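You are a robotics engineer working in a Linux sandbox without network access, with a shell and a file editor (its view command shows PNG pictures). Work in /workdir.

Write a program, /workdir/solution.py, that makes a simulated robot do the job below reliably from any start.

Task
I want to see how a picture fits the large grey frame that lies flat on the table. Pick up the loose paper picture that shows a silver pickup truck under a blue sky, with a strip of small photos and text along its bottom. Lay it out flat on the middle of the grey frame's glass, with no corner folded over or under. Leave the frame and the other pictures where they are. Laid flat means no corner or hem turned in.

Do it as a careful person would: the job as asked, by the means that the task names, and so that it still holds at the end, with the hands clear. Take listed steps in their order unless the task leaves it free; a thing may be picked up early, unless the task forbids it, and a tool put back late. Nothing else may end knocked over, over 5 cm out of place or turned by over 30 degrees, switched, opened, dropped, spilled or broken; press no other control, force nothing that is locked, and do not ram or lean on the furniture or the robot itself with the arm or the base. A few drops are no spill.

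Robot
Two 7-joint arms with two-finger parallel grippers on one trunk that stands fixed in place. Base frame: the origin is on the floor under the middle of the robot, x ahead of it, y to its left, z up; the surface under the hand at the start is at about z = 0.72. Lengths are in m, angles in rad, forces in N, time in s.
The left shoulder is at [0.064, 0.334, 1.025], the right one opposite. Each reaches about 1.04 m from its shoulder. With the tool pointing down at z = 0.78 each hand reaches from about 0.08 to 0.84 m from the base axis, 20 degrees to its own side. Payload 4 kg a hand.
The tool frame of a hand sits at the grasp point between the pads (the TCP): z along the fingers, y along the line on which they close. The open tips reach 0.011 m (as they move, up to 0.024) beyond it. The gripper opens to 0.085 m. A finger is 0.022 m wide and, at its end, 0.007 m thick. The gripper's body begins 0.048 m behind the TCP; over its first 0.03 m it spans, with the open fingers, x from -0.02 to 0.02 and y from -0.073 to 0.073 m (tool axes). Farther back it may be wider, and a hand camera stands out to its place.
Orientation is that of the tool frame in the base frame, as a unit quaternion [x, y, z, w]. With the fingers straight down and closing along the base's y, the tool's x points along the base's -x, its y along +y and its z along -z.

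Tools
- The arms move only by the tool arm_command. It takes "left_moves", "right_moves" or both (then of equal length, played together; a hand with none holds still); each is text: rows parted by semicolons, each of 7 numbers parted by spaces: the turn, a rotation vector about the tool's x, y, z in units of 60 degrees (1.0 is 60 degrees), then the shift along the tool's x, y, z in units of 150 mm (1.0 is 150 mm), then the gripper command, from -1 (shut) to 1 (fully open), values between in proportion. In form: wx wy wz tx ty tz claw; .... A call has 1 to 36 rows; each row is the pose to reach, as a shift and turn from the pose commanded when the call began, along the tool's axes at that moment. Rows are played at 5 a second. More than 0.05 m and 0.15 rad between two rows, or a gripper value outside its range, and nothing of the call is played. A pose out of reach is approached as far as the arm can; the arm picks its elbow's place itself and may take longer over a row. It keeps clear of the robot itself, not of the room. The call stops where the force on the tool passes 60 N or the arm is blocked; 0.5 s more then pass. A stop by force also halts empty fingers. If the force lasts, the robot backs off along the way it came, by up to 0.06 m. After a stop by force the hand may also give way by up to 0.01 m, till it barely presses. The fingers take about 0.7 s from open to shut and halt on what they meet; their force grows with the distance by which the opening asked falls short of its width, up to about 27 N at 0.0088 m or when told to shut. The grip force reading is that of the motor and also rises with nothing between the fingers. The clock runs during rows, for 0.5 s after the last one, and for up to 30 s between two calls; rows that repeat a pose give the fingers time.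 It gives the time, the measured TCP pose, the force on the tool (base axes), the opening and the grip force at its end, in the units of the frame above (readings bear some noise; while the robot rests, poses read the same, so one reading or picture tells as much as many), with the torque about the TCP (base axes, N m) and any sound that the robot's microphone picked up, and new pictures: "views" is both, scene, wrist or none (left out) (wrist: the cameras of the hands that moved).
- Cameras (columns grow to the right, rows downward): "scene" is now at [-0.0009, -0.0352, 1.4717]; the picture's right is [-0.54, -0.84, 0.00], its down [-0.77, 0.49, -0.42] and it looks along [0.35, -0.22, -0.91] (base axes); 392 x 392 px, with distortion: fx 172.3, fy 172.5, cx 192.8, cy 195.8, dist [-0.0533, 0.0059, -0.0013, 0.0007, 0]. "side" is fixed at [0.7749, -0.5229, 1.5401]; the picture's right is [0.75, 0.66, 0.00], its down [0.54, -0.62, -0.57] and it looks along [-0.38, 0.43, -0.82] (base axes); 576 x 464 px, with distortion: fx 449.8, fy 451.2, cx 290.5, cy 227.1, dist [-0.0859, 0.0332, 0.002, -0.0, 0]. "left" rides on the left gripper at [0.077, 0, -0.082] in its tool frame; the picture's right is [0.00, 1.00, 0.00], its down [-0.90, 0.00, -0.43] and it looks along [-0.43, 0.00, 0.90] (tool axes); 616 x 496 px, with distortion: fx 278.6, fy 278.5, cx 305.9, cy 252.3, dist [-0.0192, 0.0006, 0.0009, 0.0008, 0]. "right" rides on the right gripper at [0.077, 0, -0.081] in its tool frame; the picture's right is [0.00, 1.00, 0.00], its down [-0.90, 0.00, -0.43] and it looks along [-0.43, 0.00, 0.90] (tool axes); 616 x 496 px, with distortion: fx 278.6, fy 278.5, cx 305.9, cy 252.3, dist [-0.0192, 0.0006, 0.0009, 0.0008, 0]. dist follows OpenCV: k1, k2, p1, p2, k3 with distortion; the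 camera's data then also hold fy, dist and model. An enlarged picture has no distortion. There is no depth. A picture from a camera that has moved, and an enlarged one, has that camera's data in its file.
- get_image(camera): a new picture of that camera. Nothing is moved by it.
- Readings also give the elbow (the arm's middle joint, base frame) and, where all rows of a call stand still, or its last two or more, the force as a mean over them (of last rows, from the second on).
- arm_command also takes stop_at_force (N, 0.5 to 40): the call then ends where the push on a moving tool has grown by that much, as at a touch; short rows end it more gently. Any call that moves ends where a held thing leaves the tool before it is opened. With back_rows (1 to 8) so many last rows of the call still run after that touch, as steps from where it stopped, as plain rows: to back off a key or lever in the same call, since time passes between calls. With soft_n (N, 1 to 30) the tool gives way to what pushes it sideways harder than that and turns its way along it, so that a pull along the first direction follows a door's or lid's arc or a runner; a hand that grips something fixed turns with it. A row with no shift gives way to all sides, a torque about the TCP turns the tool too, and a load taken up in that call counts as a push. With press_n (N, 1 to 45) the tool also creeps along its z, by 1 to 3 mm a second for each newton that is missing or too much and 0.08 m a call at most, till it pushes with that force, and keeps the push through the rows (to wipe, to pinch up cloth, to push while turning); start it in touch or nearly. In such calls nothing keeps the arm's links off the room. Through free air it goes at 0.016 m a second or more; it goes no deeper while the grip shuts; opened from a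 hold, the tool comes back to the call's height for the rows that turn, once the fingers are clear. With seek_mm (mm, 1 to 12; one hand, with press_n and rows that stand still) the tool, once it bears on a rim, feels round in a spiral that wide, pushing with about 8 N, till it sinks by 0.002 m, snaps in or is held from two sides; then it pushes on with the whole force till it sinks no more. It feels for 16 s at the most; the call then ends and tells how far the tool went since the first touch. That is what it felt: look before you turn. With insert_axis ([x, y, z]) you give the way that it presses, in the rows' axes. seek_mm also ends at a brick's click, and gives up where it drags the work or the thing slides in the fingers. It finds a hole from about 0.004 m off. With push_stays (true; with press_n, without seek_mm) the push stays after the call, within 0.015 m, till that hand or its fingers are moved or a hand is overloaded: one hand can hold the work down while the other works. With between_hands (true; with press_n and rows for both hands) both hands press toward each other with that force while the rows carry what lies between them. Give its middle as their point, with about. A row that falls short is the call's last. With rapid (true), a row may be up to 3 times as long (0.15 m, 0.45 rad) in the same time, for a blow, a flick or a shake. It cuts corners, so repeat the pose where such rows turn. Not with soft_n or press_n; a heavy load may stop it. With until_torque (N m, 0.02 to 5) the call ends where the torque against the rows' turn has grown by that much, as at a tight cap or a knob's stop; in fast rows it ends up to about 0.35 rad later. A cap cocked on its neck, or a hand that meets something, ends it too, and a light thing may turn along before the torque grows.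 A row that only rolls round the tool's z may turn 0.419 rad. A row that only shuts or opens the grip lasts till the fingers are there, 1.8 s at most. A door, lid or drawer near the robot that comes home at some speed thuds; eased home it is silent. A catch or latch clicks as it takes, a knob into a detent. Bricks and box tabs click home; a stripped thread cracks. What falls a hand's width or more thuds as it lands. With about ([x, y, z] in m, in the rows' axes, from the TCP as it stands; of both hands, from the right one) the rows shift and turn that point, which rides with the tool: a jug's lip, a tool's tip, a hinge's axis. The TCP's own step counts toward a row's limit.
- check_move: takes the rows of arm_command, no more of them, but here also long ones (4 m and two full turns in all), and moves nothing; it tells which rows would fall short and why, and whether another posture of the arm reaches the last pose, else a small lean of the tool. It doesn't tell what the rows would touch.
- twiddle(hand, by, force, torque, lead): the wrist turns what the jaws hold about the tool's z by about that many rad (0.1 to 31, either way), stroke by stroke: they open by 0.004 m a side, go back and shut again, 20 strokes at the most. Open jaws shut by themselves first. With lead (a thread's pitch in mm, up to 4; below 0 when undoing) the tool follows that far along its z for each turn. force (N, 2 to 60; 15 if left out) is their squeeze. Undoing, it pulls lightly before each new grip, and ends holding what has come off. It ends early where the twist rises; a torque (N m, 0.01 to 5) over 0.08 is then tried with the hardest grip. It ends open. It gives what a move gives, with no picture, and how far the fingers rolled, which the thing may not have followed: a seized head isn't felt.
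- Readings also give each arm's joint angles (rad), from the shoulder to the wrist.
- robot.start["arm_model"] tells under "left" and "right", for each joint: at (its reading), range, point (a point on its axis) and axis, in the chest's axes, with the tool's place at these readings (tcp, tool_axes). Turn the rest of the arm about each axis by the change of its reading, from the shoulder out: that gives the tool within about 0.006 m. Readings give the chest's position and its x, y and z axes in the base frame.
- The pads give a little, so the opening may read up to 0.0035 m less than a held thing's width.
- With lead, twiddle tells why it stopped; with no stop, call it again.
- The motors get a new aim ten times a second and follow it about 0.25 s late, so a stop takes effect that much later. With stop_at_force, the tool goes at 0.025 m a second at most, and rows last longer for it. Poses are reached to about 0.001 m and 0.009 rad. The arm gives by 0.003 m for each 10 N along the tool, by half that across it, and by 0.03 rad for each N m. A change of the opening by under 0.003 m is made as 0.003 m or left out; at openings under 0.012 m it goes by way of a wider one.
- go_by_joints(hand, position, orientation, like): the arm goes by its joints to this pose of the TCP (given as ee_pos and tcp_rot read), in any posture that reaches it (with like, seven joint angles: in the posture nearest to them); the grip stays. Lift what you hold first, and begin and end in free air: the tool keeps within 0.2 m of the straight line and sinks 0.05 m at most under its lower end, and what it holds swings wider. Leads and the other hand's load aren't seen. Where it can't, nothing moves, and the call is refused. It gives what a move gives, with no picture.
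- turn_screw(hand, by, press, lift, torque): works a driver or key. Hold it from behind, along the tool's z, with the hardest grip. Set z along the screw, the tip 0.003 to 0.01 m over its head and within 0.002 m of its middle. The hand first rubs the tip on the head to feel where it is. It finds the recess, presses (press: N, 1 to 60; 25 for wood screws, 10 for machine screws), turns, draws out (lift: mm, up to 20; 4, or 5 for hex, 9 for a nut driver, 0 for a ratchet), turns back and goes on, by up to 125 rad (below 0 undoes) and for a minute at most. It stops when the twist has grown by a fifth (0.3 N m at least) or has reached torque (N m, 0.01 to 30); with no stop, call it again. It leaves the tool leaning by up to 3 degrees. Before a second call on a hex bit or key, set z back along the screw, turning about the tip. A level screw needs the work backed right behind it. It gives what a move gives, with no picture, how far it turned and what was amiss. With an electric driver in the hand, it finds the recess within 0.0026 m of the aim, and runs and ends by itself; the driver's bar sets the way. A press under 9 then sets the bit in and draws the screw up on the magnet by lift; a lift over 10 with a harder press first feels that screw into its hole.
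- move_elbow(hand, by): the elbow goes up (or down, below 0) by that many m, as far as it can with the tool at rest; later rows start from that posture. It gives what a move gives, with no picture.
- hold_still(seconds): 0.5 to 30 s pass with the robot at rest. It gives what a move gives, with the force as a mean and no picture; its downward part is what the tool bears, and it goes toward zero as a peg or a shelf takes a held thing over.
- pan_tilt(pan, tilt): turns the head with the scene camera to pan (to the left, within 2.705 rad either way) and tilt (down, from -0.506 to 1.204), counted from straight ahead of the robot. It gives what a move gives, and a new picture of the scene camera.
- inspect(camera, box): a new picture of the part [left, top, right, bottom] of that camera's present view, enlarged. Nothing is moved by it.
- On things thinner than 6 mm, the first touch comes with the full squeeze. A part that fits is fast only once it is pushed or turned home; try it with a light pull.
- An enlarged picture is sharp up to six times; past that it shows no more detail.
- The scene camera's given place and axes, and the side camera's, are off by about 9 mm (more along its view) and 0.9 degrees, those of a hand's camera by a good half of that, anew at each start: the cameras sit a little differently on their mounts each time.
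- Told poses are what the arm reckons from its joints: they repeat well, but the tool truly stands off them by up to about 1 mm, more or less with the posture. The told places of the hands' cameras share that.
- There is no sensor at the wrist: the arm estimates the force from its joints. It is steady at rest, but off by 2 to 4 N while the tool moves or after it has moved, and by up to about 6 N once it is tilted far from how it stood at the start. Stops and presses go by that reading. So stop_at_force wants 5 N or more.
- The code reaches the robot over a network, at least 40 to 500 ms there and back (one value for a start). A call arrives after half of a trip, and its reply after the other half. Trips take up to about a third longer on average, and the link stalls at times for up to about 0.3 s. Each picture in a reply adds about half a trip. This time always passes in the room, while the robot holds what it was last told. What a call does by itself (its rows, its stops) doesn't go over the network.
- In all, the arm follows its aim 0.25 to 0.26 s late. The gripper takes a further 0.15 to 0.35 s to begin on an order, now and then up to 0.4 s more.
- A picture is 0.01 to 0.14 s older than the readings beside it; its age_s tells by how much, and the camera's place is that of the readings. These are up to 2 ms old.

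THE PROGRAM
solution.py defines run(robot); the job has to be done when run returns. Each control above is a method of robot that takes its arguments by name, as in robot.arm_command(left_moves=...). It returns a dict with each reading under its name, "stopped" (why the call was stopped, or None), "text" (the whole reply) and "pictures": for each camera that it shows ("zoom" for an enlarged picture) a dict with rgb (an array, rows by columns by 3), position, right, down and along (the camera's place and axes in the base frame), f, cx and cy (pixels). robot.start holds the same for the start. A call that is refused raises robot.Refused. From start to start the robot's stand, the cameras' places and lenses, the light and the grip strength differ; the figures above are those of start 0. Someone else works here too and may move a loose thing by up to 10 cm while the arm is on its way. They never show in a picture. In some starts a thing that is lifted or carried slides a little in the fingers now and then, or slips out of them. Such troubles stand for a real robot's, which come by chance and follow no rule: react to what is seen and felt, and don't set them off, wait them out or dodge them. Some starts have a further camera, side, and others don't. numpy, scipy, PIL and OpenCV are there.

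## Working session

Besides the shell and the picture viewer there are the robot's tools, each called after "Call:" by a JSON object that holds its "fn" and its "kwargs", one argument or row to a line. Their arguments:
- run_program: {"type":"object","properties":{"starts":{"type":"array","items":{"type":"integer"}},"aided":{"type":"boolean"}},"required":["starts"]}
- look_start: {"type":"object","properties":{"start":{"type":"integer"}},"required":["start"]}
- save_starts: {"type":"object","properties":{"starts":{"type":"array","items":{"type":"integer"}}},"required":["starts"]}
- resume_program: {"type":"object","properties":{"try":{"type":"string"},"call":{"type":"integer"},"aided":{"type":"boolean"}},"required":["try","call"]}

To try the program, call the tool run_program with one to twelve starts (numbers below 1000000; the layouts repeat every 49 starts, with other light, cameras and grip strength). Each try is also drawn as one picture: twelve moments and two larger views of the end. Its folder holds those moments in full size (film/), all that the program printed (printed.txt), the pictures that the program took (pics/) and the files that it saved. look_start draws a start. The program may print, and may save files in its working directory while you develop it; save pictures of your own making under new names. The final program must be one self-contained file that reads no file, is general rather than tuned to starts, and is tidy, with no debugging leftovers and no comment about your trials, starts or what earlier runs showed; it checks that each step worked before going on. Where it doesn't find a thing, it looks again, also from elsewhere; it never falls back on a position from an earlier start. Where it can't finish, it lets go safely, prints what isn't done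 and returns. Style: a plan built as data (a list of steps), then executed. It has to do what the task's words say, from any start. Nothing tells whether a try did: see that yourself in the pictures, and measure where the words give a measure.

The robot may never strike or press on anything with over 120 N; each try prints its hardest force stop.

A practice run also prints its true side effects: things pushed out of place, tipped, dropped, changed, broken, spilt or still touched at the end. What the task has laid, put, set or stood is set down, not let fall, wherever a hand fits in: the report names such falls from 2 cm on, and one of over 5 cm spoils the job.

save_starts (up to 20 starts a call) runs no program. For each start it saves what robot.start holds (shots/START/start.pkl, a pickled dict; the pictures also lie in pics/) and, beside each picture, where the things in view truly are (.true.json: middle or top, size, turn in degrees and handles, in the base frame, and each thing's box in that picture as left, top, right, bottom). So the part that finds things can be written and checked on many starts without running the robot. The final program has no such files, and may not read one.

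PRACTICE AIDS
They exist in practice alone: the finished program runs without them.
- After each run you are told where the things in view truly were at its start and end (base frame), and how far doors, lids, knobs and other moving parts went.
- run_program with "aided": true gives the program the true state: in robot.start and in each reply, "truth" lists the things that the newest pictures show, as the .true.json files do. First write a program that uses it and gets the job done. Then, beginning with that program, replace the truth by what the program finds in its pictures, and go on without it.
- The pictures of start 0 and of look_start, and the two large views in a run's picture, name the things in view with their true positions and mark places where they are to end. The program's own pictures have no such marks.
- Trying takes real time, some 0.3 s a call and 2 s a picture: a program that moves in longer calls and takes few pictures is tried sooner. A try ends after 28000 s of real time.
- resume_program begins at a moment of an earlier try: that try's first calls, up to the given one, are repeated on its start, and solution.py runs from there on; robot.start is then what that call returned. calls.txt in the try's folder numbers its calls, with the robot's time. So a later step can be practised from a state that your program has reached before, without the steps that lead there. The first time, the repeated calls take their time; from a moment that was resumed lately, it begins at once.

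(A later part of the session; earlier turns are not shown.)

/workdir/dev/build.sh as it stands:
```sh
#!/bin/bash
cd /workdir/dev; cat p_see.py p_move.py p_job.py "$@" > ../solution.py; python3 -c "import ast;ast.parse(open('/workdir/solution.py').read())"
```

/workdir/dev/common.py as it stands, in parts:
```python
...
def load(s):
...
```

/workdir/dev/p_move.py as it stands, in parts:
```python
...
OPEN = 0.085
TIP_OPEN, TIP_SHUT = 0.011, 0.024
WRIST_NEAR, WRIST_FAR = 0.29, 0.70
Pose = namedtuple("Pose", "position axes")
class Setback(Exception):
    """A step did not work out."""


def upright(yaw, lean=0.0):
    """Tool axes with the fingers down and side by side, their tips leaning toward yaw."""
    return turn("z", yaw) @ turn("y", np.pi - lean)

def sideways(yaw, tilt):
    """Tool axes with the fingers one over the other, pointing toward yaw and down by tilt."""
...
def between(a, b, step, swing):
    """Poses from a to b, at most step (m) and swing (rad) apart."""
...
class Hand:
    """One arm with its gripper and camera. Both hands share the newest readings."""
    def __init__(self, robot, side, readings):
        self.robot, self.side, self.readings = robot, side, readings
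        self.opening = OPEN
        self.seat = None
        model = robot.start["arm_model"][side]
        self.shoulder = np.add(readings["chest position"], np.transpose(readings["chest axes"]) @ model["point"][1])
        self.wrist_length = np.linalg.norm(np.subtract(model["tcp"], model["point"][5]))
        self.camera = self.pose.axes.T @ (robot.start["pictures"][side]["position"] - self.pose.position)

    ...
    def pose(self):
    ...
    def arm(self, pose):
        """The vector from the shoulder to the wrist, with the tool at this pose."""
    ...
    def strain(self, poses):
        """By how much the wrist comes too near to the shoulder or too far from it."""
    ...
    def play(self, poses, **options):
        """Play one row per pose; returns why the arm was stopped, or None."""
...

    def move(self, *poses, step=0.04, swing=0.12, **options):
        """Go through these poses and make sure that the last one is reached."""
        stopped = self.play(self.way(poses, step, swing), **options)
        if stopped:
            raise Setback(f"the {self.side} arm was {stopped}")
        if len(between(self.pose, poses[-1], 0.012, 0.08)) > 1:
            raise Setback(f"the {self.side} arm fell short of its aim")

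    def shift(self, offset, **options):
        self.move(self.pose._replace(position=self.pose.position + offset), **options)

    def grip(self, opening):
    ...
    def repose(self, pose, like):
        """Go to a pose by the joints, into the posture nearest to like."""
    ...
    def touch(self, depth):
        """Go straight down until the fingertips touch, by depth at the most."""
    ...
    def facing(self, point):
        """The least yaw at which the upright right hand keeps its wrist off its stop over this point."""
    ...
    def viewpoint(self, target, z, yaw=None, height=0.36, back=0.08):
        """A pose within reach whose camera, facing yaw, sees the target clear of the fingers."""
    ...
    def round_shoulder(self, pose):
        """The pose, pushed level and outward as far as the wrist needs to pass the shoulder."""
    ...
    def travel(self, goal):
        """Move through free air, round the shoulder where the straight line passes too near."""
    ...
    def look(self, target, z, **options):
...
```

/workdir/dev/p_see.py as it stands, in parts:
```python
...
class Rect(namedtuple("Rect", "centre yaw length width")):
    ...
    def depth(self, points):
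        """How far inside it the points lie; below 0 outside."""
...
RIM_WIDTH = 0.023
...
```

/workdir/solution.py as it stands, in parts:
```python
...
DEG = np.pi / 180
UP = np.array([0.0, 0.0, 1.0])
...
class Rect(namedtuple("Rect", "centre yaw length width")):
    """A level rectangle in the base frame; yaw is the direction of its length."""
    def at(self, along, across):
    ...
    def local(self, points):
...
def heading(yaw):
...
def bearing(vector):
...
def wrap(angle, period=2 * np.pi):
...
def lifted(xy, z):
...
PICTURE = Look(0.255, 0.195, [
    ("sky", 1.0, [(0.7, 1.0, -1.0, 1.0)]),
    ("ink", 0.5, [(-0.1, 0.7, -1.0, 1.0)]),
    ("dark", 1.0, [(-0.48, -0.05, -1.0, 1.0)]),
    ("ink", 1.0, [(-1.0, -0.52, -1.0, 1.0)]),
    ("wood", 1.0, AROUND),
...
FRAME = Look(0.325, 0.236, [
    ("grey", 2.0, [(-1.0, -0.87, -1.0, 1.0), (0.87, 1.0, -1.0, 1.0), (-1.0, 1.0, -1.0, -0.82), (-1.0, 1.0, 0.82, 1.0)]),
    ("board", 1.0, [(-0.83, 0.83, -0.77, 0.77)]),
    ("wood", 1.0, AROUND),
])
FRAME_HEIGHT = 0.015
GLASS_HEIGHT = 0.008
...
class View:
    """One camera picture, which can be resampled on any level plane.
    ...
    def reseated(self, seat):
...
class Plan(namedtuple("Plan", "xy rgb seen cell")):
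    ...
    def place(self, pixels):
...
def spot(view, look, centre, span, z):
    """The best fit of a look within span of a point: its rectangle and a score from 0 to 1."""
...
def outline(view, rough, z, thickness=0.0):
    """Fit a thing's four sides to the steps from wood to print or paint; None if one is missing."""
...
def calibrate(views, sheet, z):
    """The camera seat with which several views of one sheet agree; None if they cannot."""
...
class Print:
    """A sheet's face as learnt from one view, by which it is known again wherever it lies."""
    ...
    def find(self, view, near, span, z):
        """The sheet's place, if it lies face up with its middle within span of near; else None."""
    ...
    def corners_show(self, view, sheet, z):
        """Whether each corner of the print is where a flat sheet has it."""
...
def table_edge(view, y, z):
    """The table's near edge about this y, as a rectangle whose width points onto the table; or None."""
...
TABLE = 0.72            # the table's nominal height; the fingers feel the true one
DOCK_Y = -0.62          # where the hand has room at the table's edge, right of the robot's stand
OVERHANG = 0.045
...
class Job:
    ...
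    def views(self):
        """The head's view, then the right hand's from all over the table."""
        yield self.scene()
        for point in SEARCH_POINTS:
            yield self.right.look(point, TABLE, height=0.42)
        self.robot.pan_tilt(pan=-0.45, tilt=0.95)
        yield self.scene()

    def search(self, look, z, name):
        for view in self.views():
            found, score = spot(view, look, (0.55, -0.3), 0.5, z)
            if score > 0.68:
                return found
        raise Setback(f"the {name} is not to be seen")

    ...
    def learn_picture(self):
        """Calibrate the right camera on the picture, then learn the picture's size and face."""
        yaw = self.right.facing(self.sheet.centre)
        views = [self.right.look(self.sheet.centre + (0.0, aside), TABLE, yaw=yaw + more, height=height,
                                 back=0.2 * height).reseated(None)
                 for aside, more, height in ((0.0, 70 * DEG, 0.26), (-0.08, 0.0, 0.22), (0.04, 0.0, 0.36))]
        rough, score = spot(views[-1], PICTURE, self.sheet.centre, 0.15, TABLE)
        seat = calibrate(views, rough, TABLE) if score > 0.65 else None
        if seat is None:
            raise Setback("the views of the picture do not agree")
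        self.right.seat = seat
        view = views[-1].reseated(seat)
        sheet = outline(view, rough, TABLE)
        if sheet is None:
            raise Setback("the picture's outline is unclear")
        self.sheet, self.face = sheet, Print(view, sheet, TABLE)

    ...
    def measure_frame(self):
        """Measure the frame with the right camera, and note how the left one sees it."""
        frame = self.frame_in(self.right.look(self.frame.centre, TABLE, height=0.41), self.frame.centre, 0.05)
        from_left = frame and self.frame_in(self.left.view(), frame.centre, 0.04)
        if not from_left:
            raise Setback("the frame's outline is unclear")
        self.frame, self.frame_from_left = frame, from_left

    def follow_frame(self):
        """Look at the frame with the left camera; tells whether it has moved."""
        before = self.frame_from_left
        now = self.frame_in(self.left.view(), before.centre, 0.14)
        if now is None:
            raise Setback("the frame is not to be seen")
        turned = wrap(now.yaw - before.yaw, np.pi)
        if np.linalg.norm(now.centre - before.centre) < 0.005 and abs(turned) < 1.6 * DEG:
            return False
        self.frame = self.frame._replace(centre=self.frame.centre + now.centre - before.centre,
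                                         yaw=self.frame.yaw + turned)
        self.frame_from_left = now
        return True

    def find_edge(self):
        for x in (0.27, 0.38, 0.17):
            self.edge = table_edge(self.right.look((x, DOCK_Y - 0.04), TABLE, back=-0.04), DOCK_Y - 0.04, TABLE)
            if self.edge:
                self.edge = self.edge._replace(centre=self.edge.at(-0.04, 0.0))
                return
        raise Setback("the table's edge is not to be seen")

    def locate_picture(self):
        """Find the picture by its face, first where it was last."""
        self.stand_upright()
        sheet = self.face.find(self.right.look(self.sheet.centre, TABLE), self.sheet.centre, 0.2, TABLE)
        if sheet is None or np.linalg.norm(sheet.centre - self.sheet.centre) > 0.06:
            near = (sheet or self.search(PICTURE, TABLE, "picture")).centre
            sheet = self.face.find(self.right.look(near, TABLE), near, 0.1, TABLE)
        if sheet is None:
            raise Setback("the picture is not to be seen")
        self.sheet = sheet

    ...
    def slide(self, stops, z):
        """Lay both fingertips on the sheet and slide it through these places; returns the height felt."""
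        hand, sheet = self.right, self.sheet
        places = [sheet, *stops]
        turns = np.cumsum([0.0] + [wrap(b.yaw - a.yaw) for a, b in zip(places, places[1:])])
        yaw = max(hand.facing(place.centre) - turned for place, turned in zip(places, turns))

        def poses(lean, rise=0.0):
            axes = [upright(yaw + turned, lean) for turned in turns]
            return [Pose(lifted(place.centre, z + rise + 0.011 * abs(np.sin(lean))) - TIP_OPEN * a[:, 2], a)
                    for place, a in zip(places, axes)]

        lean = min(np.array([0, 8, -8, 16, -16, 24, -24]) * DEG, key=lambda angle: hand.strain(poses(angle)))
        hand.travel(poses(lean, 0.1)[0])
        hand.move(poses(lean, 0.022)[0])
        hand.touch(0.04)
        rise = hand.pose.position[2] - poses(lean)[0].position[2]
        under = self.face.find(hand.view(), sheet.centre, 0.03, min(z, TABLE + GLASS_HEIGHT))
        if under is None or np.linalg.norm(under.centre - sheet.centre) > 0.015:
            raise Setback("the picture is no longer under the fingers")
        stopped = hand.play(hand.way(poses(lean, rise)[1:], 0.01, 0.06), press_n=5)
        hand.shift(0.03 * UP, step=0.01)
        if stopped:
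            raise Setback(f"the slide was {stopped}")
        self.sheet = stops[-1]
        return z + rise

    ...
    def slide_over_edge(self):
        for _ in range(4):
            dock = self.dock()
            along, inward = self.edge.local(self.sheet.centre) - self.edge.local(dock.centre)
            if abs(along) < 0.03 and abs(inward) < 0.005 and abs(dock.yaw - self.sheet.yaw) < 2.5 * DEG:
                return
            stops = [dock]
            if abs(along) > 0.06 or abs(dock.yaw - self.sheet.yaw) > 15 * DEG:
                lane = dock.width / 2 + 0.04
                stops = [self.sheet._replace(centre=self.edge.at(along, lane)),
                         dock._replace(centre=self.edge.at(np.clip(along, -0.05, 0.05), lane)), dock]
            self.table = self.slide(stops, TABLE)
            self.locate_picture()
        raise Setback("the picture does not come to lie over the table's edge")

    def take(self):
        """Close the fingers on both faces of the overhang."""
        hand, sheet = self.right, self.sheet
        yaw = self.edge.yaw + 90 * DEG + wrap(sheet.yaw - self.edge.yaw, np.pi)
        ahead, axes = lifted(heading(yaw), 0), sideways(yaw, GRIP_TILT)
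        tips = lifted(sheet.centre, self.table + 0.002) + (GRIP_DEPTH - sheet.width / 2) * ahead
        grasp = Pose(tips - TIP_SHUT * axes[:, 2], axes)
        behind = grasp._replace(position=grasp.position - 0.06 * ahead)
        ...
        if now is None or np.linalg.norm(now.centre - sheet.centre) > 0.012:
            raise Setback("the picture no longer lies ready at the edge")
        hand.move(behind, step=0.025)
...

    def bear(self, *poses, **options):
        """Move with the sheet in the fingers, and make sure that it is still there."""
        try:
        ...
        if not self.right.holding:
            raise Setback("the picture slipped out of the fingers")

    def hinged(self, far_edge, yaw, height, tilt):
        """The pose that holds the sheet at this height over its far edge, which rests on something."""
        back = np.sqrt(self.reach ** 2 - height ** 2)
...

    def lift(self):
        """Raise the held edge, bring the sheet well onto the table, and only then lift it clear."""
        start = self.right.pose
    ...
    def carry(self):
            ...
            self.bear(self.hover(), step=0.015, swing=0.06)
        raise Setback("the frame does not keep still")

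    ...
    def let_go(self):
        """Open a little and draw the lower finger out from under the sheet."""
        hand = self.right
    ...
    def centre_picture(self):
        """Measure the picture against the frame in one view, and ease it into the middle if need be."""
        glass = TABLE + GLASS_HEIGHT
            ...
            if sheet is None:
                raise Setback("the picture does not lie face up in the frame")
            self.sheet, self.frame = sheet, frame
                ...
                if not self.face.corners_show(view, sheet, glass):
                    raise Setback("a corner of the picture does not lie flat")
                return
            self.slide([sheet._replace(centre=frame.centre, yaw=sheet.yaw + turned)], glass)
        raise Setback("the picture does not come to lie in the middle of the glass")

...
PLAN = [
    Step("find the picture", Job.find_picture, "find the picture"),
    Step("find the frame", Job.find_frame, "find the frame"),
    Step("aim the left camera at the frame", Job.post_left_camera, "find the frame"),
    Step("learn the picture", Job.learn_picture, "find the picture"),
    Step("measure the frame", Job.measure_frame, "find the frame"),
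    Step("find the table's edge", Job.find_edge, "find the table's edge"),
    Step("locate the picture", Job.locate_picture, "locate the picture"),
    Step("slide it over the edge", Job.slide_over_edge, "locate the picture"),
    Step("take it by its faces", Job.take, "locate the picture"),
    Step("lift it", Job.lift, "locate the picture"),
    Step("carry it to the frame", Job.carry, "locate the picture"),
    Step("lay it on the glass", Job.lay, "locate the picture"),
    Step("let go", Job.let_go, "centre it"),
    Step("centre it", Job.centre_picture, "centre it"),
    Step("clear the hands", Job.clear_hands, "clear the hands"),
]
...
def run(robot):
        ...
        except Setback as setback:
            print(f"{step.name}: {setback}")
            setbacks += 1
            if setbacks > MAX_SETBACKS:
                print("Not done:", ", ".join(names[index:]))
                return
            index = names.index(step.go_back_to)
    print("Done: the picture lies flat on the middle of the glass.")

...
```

```bash
cd /workdir/dev && cat > p_job.py <<'E'


# ---------------------------------------------------------------- the job

TABLE = 0.72            # the table's nominal height; the fingers feel the true one
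DOCK_Y = -0.62          # where the hand has room at the table's edge, right of the robot's stand
OVERHANG = 0.045
GRIP_DEPTH = 0.029
GRIP_TILT, CARRY_TILT, LAY_TILT = 20 * DEG, 18 * DEG, 35 * DEG
CARRY_HEIGHT = 0.205    # the hanging sheet clears the frame with the fingers this high
FINGER_ROOM = 0.018     # how far a sliding fingertip keeps from the frame's rim and the table's edge
SIDE_POSTURE = (-2.0, 1.15, 0.17, 2.2, 1.94, -1.1, -1.28)
UPRIGHT_POSTURE = (0.1, 0.5, 0.2, 1.8, -0.1, 0.8, -1.6)
REST = Pose(np.array([0.50, -0.30, 0.99]), upright(0.0))
SEARCH_POINTS = [(0.42, -0.5), (0.42, -0.15), (0.68, -0.12), (0.68, -0.55), (0.42, -0.8)]

# Laying the sheet down: how far its far edge stays short of its place (m), the fingers' height
# as a part of the sheet's free width, and their tilt (degrees).
LAYING = [(0.014, 0.82, 18), (0.014, 0.73, 20), (0.014, 0.63, 22), (0.014, 0.52, 25),
          (0.013, 0.42, 28), (0.009, 0.31, 32), (0.0, 0.175, 35)]


class Job:
    def __init__(self, robot):
        self.robot = robot
        readings = dict(robot.start)
        self.left, self.right = Hand(robot, "left", readings), Hand(robot, "right", readings)
        self.table = TABLE
        self.sheet = self.frame = self.edge = self.face = None
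        self.frame_from_left = None
        self.side_on = False
        self.reach = None
        self.on_glass = False

    # -- looking

    def scene(self):
        return View(self.robot.get_image(camera="scene")["pictures"]["scene"])

    def views(self):
        """The head's view, then the right hand's from all over the table."""
        yield self.scene()
        for point in SEARCH_POINTS:
            yield self.right.look(point, TABLE, height=0.42)
        self.robot.pan_tilt(pan=-0.45, tilt=0.95)
        yield self.scene()

    def search(self, look, z, name):
        for view in self.views():
            found, score = spot(view, look, (0.55, -0.3), 0.5, z)
            if score > 0.68:
                return found
        raise Setback(f"the {name} is not to be seen")

    def find_picture(self):
        self.sheet = self.search(PICTURE, TABLE, "picture")

    def learn_picture(self):
        """Calibrate the right camera on the picture, then learn the picture's size and face."""
        yaw = self.right.facing(self.sheet.centre)
        views = [self.right.look(self.sheet.centre + (0.0, aside), TABLE, yaw=yaw + more, height=height,
                                 back=0.2 * height).reseated(None)
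                 for aside, more, height in ((0.0, 70 * DEG, 0.26), (-0.08, 0.0, 0.22), (0.04, 0.0, 0.36))]
        rough, score = spot(views[-1], PICTURE, self.sheet.centre, 0.15, TABLE)
        seat = calibrate(views, rough, TABLE) if score > 0.65 else None
        if seat is None:
            raise Setback("the views of the picture do not agree")
        self.right.seat = seat
        view = views[-1].reseated(seat)
        sheet = outline(view, rough, TABLE)
        if sheet is None:
            raise Setback("the picture's outline is unclear")
        self.sheet, self.face = sheet, Print(view, sheet, TABLE)

    def find_edge(self):
        for x in (0.27, 0.38, 0.17):
            self.edge = table_edge(self.right.look((x, DOCK_Y - 0.04), TABLE, back=-0.04), DOCK_Y - 0.04, TABLE)
            if self.edge:
                self.edge = self.edge._replace(centre=self.edge.at(-0.04, 0.0))
                return
        raise Setback("the table's edge is not to be seen")

    def find_frame(self):
        self.free_hand()
        self.frame = self.search(FRAME, TABLE + FRAME_HEIGHT, "frame")

    def post_left_camera(self):
        self.left.travel(self.left.viewpoint(self.frame.centre, TABLE, yaw=108 * DEG, height=0.38, back=-0.42))

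    @staticmethod
    def frame_in(view, near, span, sides=(0, 1, 2, 3)):
        """The frame, heading to the robot's left, if its middle is within span of near; else None."""
        rough, score = spot(view, FRAME, near, span, TABLE + FRAME_HEIGHT)
        if score < 0.45:
            return None
        return outline(view, rough._replace(yaw=rough.yaw % np.pi), TABLE + FRAME_HEIGHT, FRAME_HEIGHT, sides)

    def frame_by_left(self, near, span):
        """The frame as the left camera sees it, but for its far side, which a hanging sheet hides."""
        return self.frame_in(self.left.view(), near, span, sides=(0, 1, 3))

    def measure_frame(self):
        """Measure the frame with the right camera, and note how the left one sees it."""
        frame = self.frame_in(self.right.look(self.frame.centre, TABLE, height=0.41), self.frame.centre, 0.05)
        from_left = frame and self.frame_by_left(frame.centre, 0.04)
        if not from_left:
            raise Setback("the frame's outline is unclear")
        self.frame, self.frame_from_left = frame, from_left

    def follow_frame(self):
        """Look at the frame with the left camera; tells whether it has moved."""
        before = self.frame_from_left
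        now = self.frame_by_left(before.centre, 0.14)
        if now is None:
            raise FrameLost("the frame is not to be seen")
        turned = wrap(now.yaw - before.yaw, np.pi)
        if np.linalg.norm(now.centre - before.centre) < 0.004 and abs(turned) < 1.0 * DEG:
            return False
        self.frame = self.frame._replace(centre=self.frame.centre + now.centre - before.centre,
                                         yaw=self.frame.yaw + turned)
        self.frame_from_left = now
        return True

    def locate_picture(self):
        """Find the picture by its face, first where it was last, and tell whether it lies on the glass."""
        self.free_hand()
        sheet = self.face.find(self.right.look(self.sheet.centre, TABLE), self.sheet.centre, 0.2, TABLE)
        if sheet is None or np.linalg.norm(sheet.centre - self.sheet.centre) > 0.06:
            near = (sheet or self.search(PICTURE, TABLE, "picture")).centre
            sheet = self.face.find(self.right.look(near, TABLE), near, 0.1, TABLE)
        if sheet is None:
            raise Setback("the picture is not to be seen")
        self.sheet = sheet
        self.on_glass = self.track([self.middle()], self.over_glass) is not None

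    # -- sliding

    def over_glass(self, tips):
        return self.frame.depth(tips) > RIM_WIDTH + FINGER_ROOM

    def over_table(self, tips):
        return (self.frame.depth(tips) < -FINGER_ROOM) & (self.edge.local(tips)[..., 1] > FINGER_ROOM)

    def track(self, stops, allowed):
        """The hand's places and yaws that take the sheet through these stops, with both fingertips
        on it and all the way where they are allowed; as near its middle as can be, or None."""
        places = [self.sheet, *stops]
        turns = np.cumsum([0.0] + [wrap(b.yaw - a.yaw) for a, b in zip(places, places[1:])])
        yaws = turns + max(self.right.facing(place.centre) - turned for place, turned in zip(places, turns))
        holds = [(along, across) for along in np.arange(-9, 10) / 100 for across in np.arange(-7, 8) / 100]
        for hold in sorted(holds, key=np.linalg.norm):
            track = np.column_stack([[place.at(*hold) for place in places], yaws])
            way = np.concatenate([np.linspace(a, b, 30) for a, b in zip(track, track[1:])])
            apart = (OPEN / 2 + 0.004) * heading(way[:, 2] + 90 * DEG).T
            tips = np.stack([way[:, :2] - apart, way[:, :2] + apart])
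            if self.sheet.depth(tips[:, 0]).min() > 0.012 and allowed(tips).all():
                return track
        return None

    def slide(self, stops, allowed, z):
        """Lay both fingertips on the sheet and slide it through these stops; returns the height felt."""
        hand, track = self.right, self.track(stops, allowed)
        if track is None:
            raise Setback("there is no free place for the fingers on the picture")

        def poses(lean, rise=0.0):
            height = z + rise + 0.011 * abs(np.sin(lean))
            return [Pose(lifted((x, y), height) - TIP_OPEN * upright(yaw, lean)[:, 2], upright(yaw, lean))
                    for x, y, yaw in track]

        lean = min(np.array([0, 8, -8, 16, -16, 24, -24]) * DEG, key=lambda angle: hand.strain(poses(angle)))
        hand.travel(poses(lean, 0.1)[0])
        hand.move(poses(lean, 0.022)[0])
        hand.touch(0.04)
        rise = hand.pose.position[2] - poses(lean)[0].position[2]
        under = self.face.find(hand.view(), self.sheet.centre, 0.03, z)
        if under is None or np.linalg.norm(under.centre - self.sheet.centre) > 0.02:
            raise Setback("the picture is no longer under the fingers")
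        stopped = hand.play(hand.way(poses(lean, rise)[1:], 0.01, 0.06), press_n=5)
        hand.shift(0.03 * UP, step=0.01)
        if stopped:
            raise Setback(f"the slide was {stopped}")
        self.sheet = stops[-1]
        return z + rise

    def aligned(self, centre, yaw):
        """The sheet at this place, turned by the least that lays its length along this yaw."""
        return self.sheet._replace(centre=centre, yaw=self.sheet.yaw + wrap(yaw - self.sheet.yaw, np.pi))

    def dock(self):
        return self.aligned(self.edge.at(0.0, self.sheet.width / 2 - OVERHANG), self.edge.yaw)

    def middle(self):
        return self.aligned(self.frame.centre, self.frame.yaw)

    def lies_at(self, place, along, across, turned):
        return (np.abs(place.local(self.sheet.centre)) < (along, across)).all() and abs(place.yaw - self.sheet.yaw) < turned

    def slide_over_edge(self):
        """Slide the sheet, along the table's free front, until a long side hangs over the edge."""
        for _ in range(4):
            dock = self.dock()
            if self.lies_at(dock, 0.03, 0.005, 2.5 * DEG):
                return
            stops = [dock]
            if not self.lies_at(dock, 0.06, 0.25, 15 * DEG):
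                along, lane = self.edge.local(self.sheet.centre)[0], dock.width / 2 + 0.04
                stops = [self.sheet._replace(centre=self.edge.at(along, lane)),
                         dock._replace(centre=self.edge.at(np.clip(along, -0.05, 0.05), lane)), dock]
            self.table = self.slide(stops, self.over_table, TABLE)
            self.locate_picture()
        raise Setback("the picture does not come to lie over the table's edge")

    # -- carrying

    def take(self):
        """Close the fingers on both faces of the overhang."""
        hand, sheet = self.right, self.sheet
        yaw = self.edge.yaw + 90 * DEG + wrap(sheet.yaw - self.edge.yaw, np.pi)
        ahead, axes = lifted(heading(yaw), 0), sideways(yaw, GRIP_TILT)
        tips = lifted(sheet.centre, self.table + 0.002) + (GRIP_DEPTH - sheet.width / 2) * ahead
        grasp = Pose(tips - TIP_SHUT * axes[:, 2], axes)
        behind = grasp._replace(position=grasp.position - 0.06 * ahead)
        hand.grip(0.052)
        self.side_on = True
        hand.repose(behind._replace(position=behind.position + 0.16 * UP), SIDE_POSTURE)
        now = self.face.find(hand.view(), sheet.centre, 0.05, TABLE)
        if now is None or np.linalg.norm(now.centre - sheet.centre) > 0.012:
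            raise Setback("the picture no longer lies ready at the edge")
        hand.move(behind, step=0.025)
        if not hand.play(hand.way([grasp], 0.005), stop_at_force=12):
            hand.grip(0.0)
        if not hand.holding:
            hand.grip(0.052)
            hand.move(behind, step=0.015)
            raise Setback("the fingers did not get hold of the picture")
        self.reach = (sheet.centre - hand.pose.position[:2]) @ heading(yaw) + sheet.width / 2 + 0.001

    def bear(self, *poses, **options):
        """Move with the sheet in the fingers, and make sure that it is still there."""
        stopped = self.right.play(self.right.way(poses, **options))
        self.sheet = self.sheet._replace(centre=self.right.pose.position[:2])
        if not self.right.holding:
            raise Setback("the picture slipped out of the fingers")
        self.right.confirm(poses[-1], stopped)

    def hinged(self, far_edge, yaw, height, tilt):
        """The pose that holds the sheet at this height over its far edge, which rests on something."""
        back = np.sqrt(self.reach ** 2 - height ** 2)
        poses = [Pose(far_edge + lifted(-back * heading(yaw), height), sideways(yaw, tilt + more))
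                 for more in np.arange(0, 30, 3) * DEG]
        return next((pose for pose in poses if np.linalg.norm(self.right.arm(pose)) > 0.262), poses[-1])

    def aloft(self, pose):
        return pose._replace(position=lifted(pose.position, self.table + CARRY_HEIGHT))

    def lift(self):
        """Raise the held edge, bring the sheet well onto the table, and only then lift it clear."""
        start = self.right.pose
        yaw = bearing(start.axes[:, 2])
        far_edge = lifted(start.position[:2] + self.reach * heading(yaw), self.table)
        poses = [self.hinged(far_edge + lifted(push * heading(yaw), 0), yaw, height, CARRY_TILT)
                 for push, height in ((0.005, 0.065), (0.07, 0.075), (0.08, 0.115), (0.08, 0.15))]
        self.bear(*map(self.right.round_shoulder, (*poses, self.aloft(poses[-1]))), step=0.015)

    def over(self, bed, short, part, tilt):
        """The pose for one stage of laying the sheet on a bed."""
        yaw = wrap(bed.yaw + 90 * DEG, np.pi)
        far_edge = lifted(bed.centre + (self.sheet.width / 2 - short) * heading(yaw), self.table + GLASS_HEIGHT)
        return self.hinged(far_edge, yaw, part * self.reach, tilt * DEG)

    def swing_over(self, bed):
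        """Carry the hanging sheet over a bed; the wrist trails outward to get round the shoulder."""
        start, goal = self.aloft(self.right.pose), self.aloft(self.over(bed, *LAYING[0]))
        first, last = bearing(start.axes[:, 2]), bearing(goal.axes[:, 2])
        way = goal.position - start.position
        trail = 55 * DEG * np.clip((np.linalg.norm(way) - 0.15) / 0.25, 0, 1)
        poses = []
        for time in np.linspace(0, 1, 4 + int(np.linalg.norm(way) / 0.019))[1:-1]:
            part = (1 - np.cos(np.pi * time)) / 2
            yaw = first + (last - first) * part + trail * np.sin(np.pi * time) ** 2
            poses.append(self.right.round_shoulder(Pose(start.position + way * part, sideways(yaw, CARRY_TILT))))
        self.bear(start, *poses, goal, step=0.04, swing=0.13)

    def carry(self):
        self.follow_frame()
        for _ in range(4):
            self.swing_over(self.frame)
            if not self.follow_frame():
                return
        raise FrameLost("the frame does not keep still")

    def lay(self, bed=None):
        """Set the far edge down and lower the sheet about it."""
        bed = bed or self.frame
        self.bear(*[self.over(bed, *stage) for stage in LAYING], step=0.009)
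        self.sheet = self.sheet._replace(centre=bed.centre)

    def let_go(self, bed=None):
        """Open a little and draw the lower finger out from under the sheet."""
        bed = bed or self.frame
        self.right.grip(0.016)
        self.right.move(self.over(bed, 0.045, 0.18, 35), step=0.005)
        self.right.move(self.over(bed, 0.08, 0.6, 45), step=0.02)

    def free_hand(self):
        """Bring the right hand up, open and with its fingers down; a held sheet is laid on the table first."""
        hand = self.right
        if hand.holding:
            bed = self.aligned(self.edge.at(0.0, self.sheet.width / 2 + 0.04), self.edge.yaw)
            self.swing_over(bed)
            self.lay(bed)
            self.let_go(bed)
        height = REST.position[2] if self.side_on else TABLE + 0.17
        if hand.pose.position[2] < height - 0.02:
            hand.travel(hand.round_shoulder(hand.pose._replace(position=lifted(hand.pose.position, height))))
        if hand.opening < OPEN:
            hand.grip(OPEN)
        if self.side_on:
            hand.repose(REST, UPRIGHT_POSTURE)
            self.side_on = False

    # -- finishing

    def centre_picture(self):
        """Measure the picture against the frame in one view, and ease it into the middle if need be."""
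        glass = TABLE + GLASS_HEIGHT
        for _ in range(5):
            self.free_hand()
            view = self.right.look(self.frame.centre, TABLE, height=0.41)
            frame = self.frame_in(view, self.frame.centre, 0.12)
            measured = frame is not None and np.abs(np.subtract(frame[2:], self.frame[2:])).max() < 0.006
            if measured:
                self.frame = frame
            sheet = self.face.find(view, self.frame.centre, 0.15, glass)
            if sheet is None:
                raise Setback("the picture does not lie face up in the frame")
            self.sheet = sheet
            if not self.lies_at(self.middle(), 0.006, 0.005, 1.5 * DEG):
                self.slide([self.middle()], self.over_glass, glass)
            elif not measured:
                raise FrameLost("the frame's outline is unclear")
            elif not self.face.corners_show(view, sheet, glass):
                raise Setback("a corner of the picture does not lie flat")
            else:
                return
        raise Setback("the picture does not come to lie in the middle of the glass")

    def clear_hands(self):
        self.free_hand()
        self.right.travel(REST)

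    def give_up(self):
        """Put down what is held and clear the hand; failing that, let go of the sheet just over the table."""
        try:
            self.clear_hands()
        except Setback:
            hand = self.right
            if hand.holding:
                low = hand.pose._replace(position=lifted(hand.pose.position, self.table + 0.06))
                hand.play(hand.way([low], 0.005), stop_at_force=8)
                hand.grip(0.016)
            hand.play(hand.way([hand.pose._replace(position=lifted(hand.pose.position, REST.position[2]))], 0.02))


# Each step names the one to go back to after a setback. Those that fetch the picture are left
# out when it already lies on the glass.
Step = namedtuple("Step", "name action go_back_to fetches", defaults=[False])
PLAN = [
    Step("find the picture", Job.find_picture, "find the picture"),
    Step("learn the picture", Job.learn_picture, "find the picture"),
    Step("find the table's edge", Job.find_edge, "find the table's edge"),
    Step("find the frame", Job.find_frame, "find the frame"),
    Step("aim the left camera at the frame", Job.post_left_camera, "find the frame"),
    Step("measure the frame", Job.measure_frame, "find the frame"),
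    Step("locate the picture", Job.locate_picture, "locate the picture"),
    Step("slide it over the edge", Job.slide_over_edge, "locate the picture", fetches=True),
    Step("take it by its faces", Job.take, "locate the picture", fetches=True),
    Step("lift it", Job.lift, "locate the picture", fetches=True),
    Step("carry it to the frame", Job.carry, "locate the picture", fetches=True),
    Step("lay it on the glass", Job.lay, "locate the picture", fetches=True),
    Step("let go", Job.let_go, "locate the picture", fetches=True),
    Step("centre it and check it", Job.centre_picture, "locate the picture"),
    Step("clear the hands", Job.clear_hands, "clear the hands"),
]
MAX_SETBACKS = 4


def run(robot):
    job = Job(robot)
    names = [step.name for step in PLAN]
    index = setbacks = 0
    while index < len(PLAN):
        step = PLAN[index]
        try:
            if not (step.fetches and job.on_glass):
                step.action(job)
            index += 1
        except Setback as setback:
            print(f"{step.name}: {setback}")
            setbacks += 1
            if setbacks > MAX_SETBACKS:
                job.give_up()
                print("Not done:", ", ".join(names[index:]))
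                return
            index = names.index("find the frame" if isinstance(setback, FrameLost) else step.go_back_to)
    print("Done: the picture lies flat on the middle of the glass.")
E
python3 - <<'E'
s=open('p_move.py').read()
s=s.replace('''    """A step did not work out."""
''','''    """A step did not work out."""


class FrameLost(Setback):
    """The frame has to be found anew."""
''')
old=s[s.index('    def move(self'):s.index('    def shift(')]
new='''    def confirm(self, goal, stopped):
        if stopped:
            raise Setback(f"the {self.side} arm was {stopped}")
        if len(between(self.pose, goal, 0.012, 0.08)) > 1:
            raise Setback(f"the {self.side} arm fell short of its aim")

    def move(self, *poses, step=0.04, swing=0.12):
        """Go through these poses and make sure that the last one is reached."""
        self.confirm(poses[-1], self.play(self.way(poses, step, swing)))

'''
s=s.replace(old,new)
open('p_move.py','w').write(s)
E
./build.sh p_dbg.py; python3 -m pyflakes ../solution.py 2>&1 | head; cat > t_track.py <<'E'
import sys,pickle,time
sys.path.insert(0,'/workdir')
import solution as S, numpy as np
from solution import *
class R: pass
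r=R(); r.start=pickle.load(open('/workdir/shots/2/start.pkl','rb')); J=S.Job(r)
J.frame=Rect(np.array([0.655,-0.15]),93*DEG,.322,.234); J.edge=Rect(np.array([0.2,-0.62]),-90*DEG,0,0)
for yaw in (93,120,150):
  print(yaw)
  for x in np.arange(0.75,0.3,-0.025):
    row=''
    for y in np.arange(0.0,-0.55,-0.025):
        J.sheet=Rect(np.array([x,y]),yaw*DEG,.256,.194)
        g=J.track([J.middle()],J.over_glass) is not None
        dock=J.dock(); along, lane = J.edge.local(J.sheet.centre)[0], dock.width / 2 + 0.04
        stops = [J.sheet._replace(centre=J.edge.at(along, lane)), dock._replace(centre=J.edge.at(np.clip(along, -0.05, 0.05), lane)), dock]
        t=J.track(stops,J.over_table) is not None
        row+='B' if g and t else 'g' if g else 't' if t else '.'
    print('%.3f'%x,row)
E
time python3 t_track.py
```

```text
python3.13: No module named pyflakes
93
0.750 tt.ggggggggg.ttttttttt
0.725 BBgggggggggg.ttttttttt
0.700 BBgggggggggg.ttttttttt
0.675 BBgggggggggg.ttttttttt
0.650 BBgggggggggg.ttttttttt
0.625 BBgggggggggggttttttttt
0.600 BBgggggggggggttttttttt
0.575 BBgggggggggggttttttttt
0.550 tt........tttttttttttt
0.525 tt........tttttttttttt
0.500 tt........tttttttttttt
0.475 tt....tttttttttttttttt
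0.450 tttttttttttttttttttttt
0.425 tttttttttttttttttttttt
0.400 tttttttttttttttttttttt
0.375 tttttttttttttttttttttt
0.350 tttttttttttttttttttttt
0.325 tttttttttttttttttttttt
120
0.750 tt.ggggggggg.ttttttttt
0.725 tBgggggggggggttttttttt
0.700 BBgggggggggggttttttttt
0.675 BBgggggggggggBtttttttt
0.650 BBgggggggggggBtttttttt
0.625 BBgggggggggggBtttttttt
0.600 BBgggggggggggttttttttt
0.575 tBggggggggg.tttttttttt
0.550 tBggggggg.tttttttttttt
0.525 tt....tttttttttttttttt
0.500 tttttttttttttttttttttt
0.475 tttttttttttttttttttttt
0.450 tttttttttttttttttttttt
0.425 tttttttttttttttttttttt
0.400 tttttttttttttttttttttt
0.375 tttttttttttttttttttttt
0.350 tttttttttttttttttttttt
0.325 tttttttttttttttttttttt
150
0.750 tBgggggggggggttttttttt
0.725 tBgggggggggggBtttttttt
0.700 BBgggggggggggBtttttttt
0.675 BBgggggggggggBtttttttt
0.650 BBgggggggggggBtttttttt
0.625 BBgggggggggggttttttttt
0.600 BBgggggggggggttttttttt
0.575 BBggggggggggtttttttttt
0.550 tBggggggBBBBtttttttttt
0.525 tttttttttttttttttttttt
0.500 tttttttttttttttttttttt
0.475 tttttttttttttttttttttt
0.450 tttttttttttttttttttttt
0.425 tttttttttttttttttttttt
0.400 tttttttttttttttttttttt
0.375 tttttttttttttttttttttt
0.350 tttttttttttttttttttttt
0.325 tttttttttttttttttttttt
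real	0m34.576s
user	0m30.599s
sys	0m0.094s
```

```bash
cd /workdir/dev && python3 - <<'E'
s=open('p_job.py').read()
s=s.replace("FINGER_ROOM = 0.018 ","SPREAD = 0.036          # the opening with which the fingertips slide the sheet\nFINGER_ROOM = 0.018 ")
s=s.replace("apart = (OPEN / 2 + 0.004)","apart = (SPREAD / 2 + 0.004)")
s=s.replace("- TIP_OPEN * upright(yaw, lean)[:, 2]","- TIP_SPREAD * upright(yaw, lean)[:, 2]")
s=s.replace("        hand.travel(poses(lean, 0.1)[0])\n","        hand.opening = SPREAD\n        hand.travel(poses(lean, 0.1)[0])\n")
s=s.replace("""        if hand.opening < OPEN:
            hand.grip(OPEN)
""","""        if hand.opening < SPREAD:
            hand.grip(SPREAD)
""")
open('p_job.py','w').write(s)
s=open('p_move.py').read()
s=s.replace("TIP_OPEN, TIP_SHUT = 0.011, 0.024","TIP_SPREAD, TIP_SHUT = 0.022, 0.024")
open('p_move.py','w').write(s)
E
./build.sh p_dbg.py; sed -i 's/for yaw in (93,120,150)/for yaw in (93,)/' t_track.py; python3 t_track.py
```

```text
93
0.750 BBgggggggggBBBtttttttt
0.725 BBgggggggggBBBtttttttt
0.700 BBgggggggggBBBtttttttt
0.675 BBgggggggggBBBtttttttt
0.650 BBgggggggggBBBtttttttt
0.625 BBBggggggggBBBtttttttt
0.600 BBBggggggggBBBtttttttt
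0.575 BBBggggggggBBBtttttttt
0.550 BBBgggggggBBBBtttttttt
0.525 ttt.....tttttttttttttt
0.500 tttttttttttttttttttttt
0.475 tttttttttttttttttttttt
0.450 tttttttttttttttttttttt
0.425 tttttttttttttttttttttt
0.400 tttttttttttttttttttttt
0.375 tttttttttttttttttttttt
0.350 tttttttttttttttttttttt
0.325 tttttttttttttttttttttt
```

```bash
cd /workdir/dev && python3 - <<'E'
s=open('p_job.py').read()
s=s.replace("""            self.table = self.slide(stops, self.over_table, TABLE)
""","""            if self.track(stops, self.over_table) is None:
                stops = stops[:1]
            self.table = self.slide(stops, self.over_table, TABLE)
""").replace("""        for _ in range(4):
            dock = self.dock()""","""        for _ in range(5):
            dock = self.dock()""")
open('p_job.py','w').write(s)
E
./build.sh p_dbg.py
```

```text
(no output)
```

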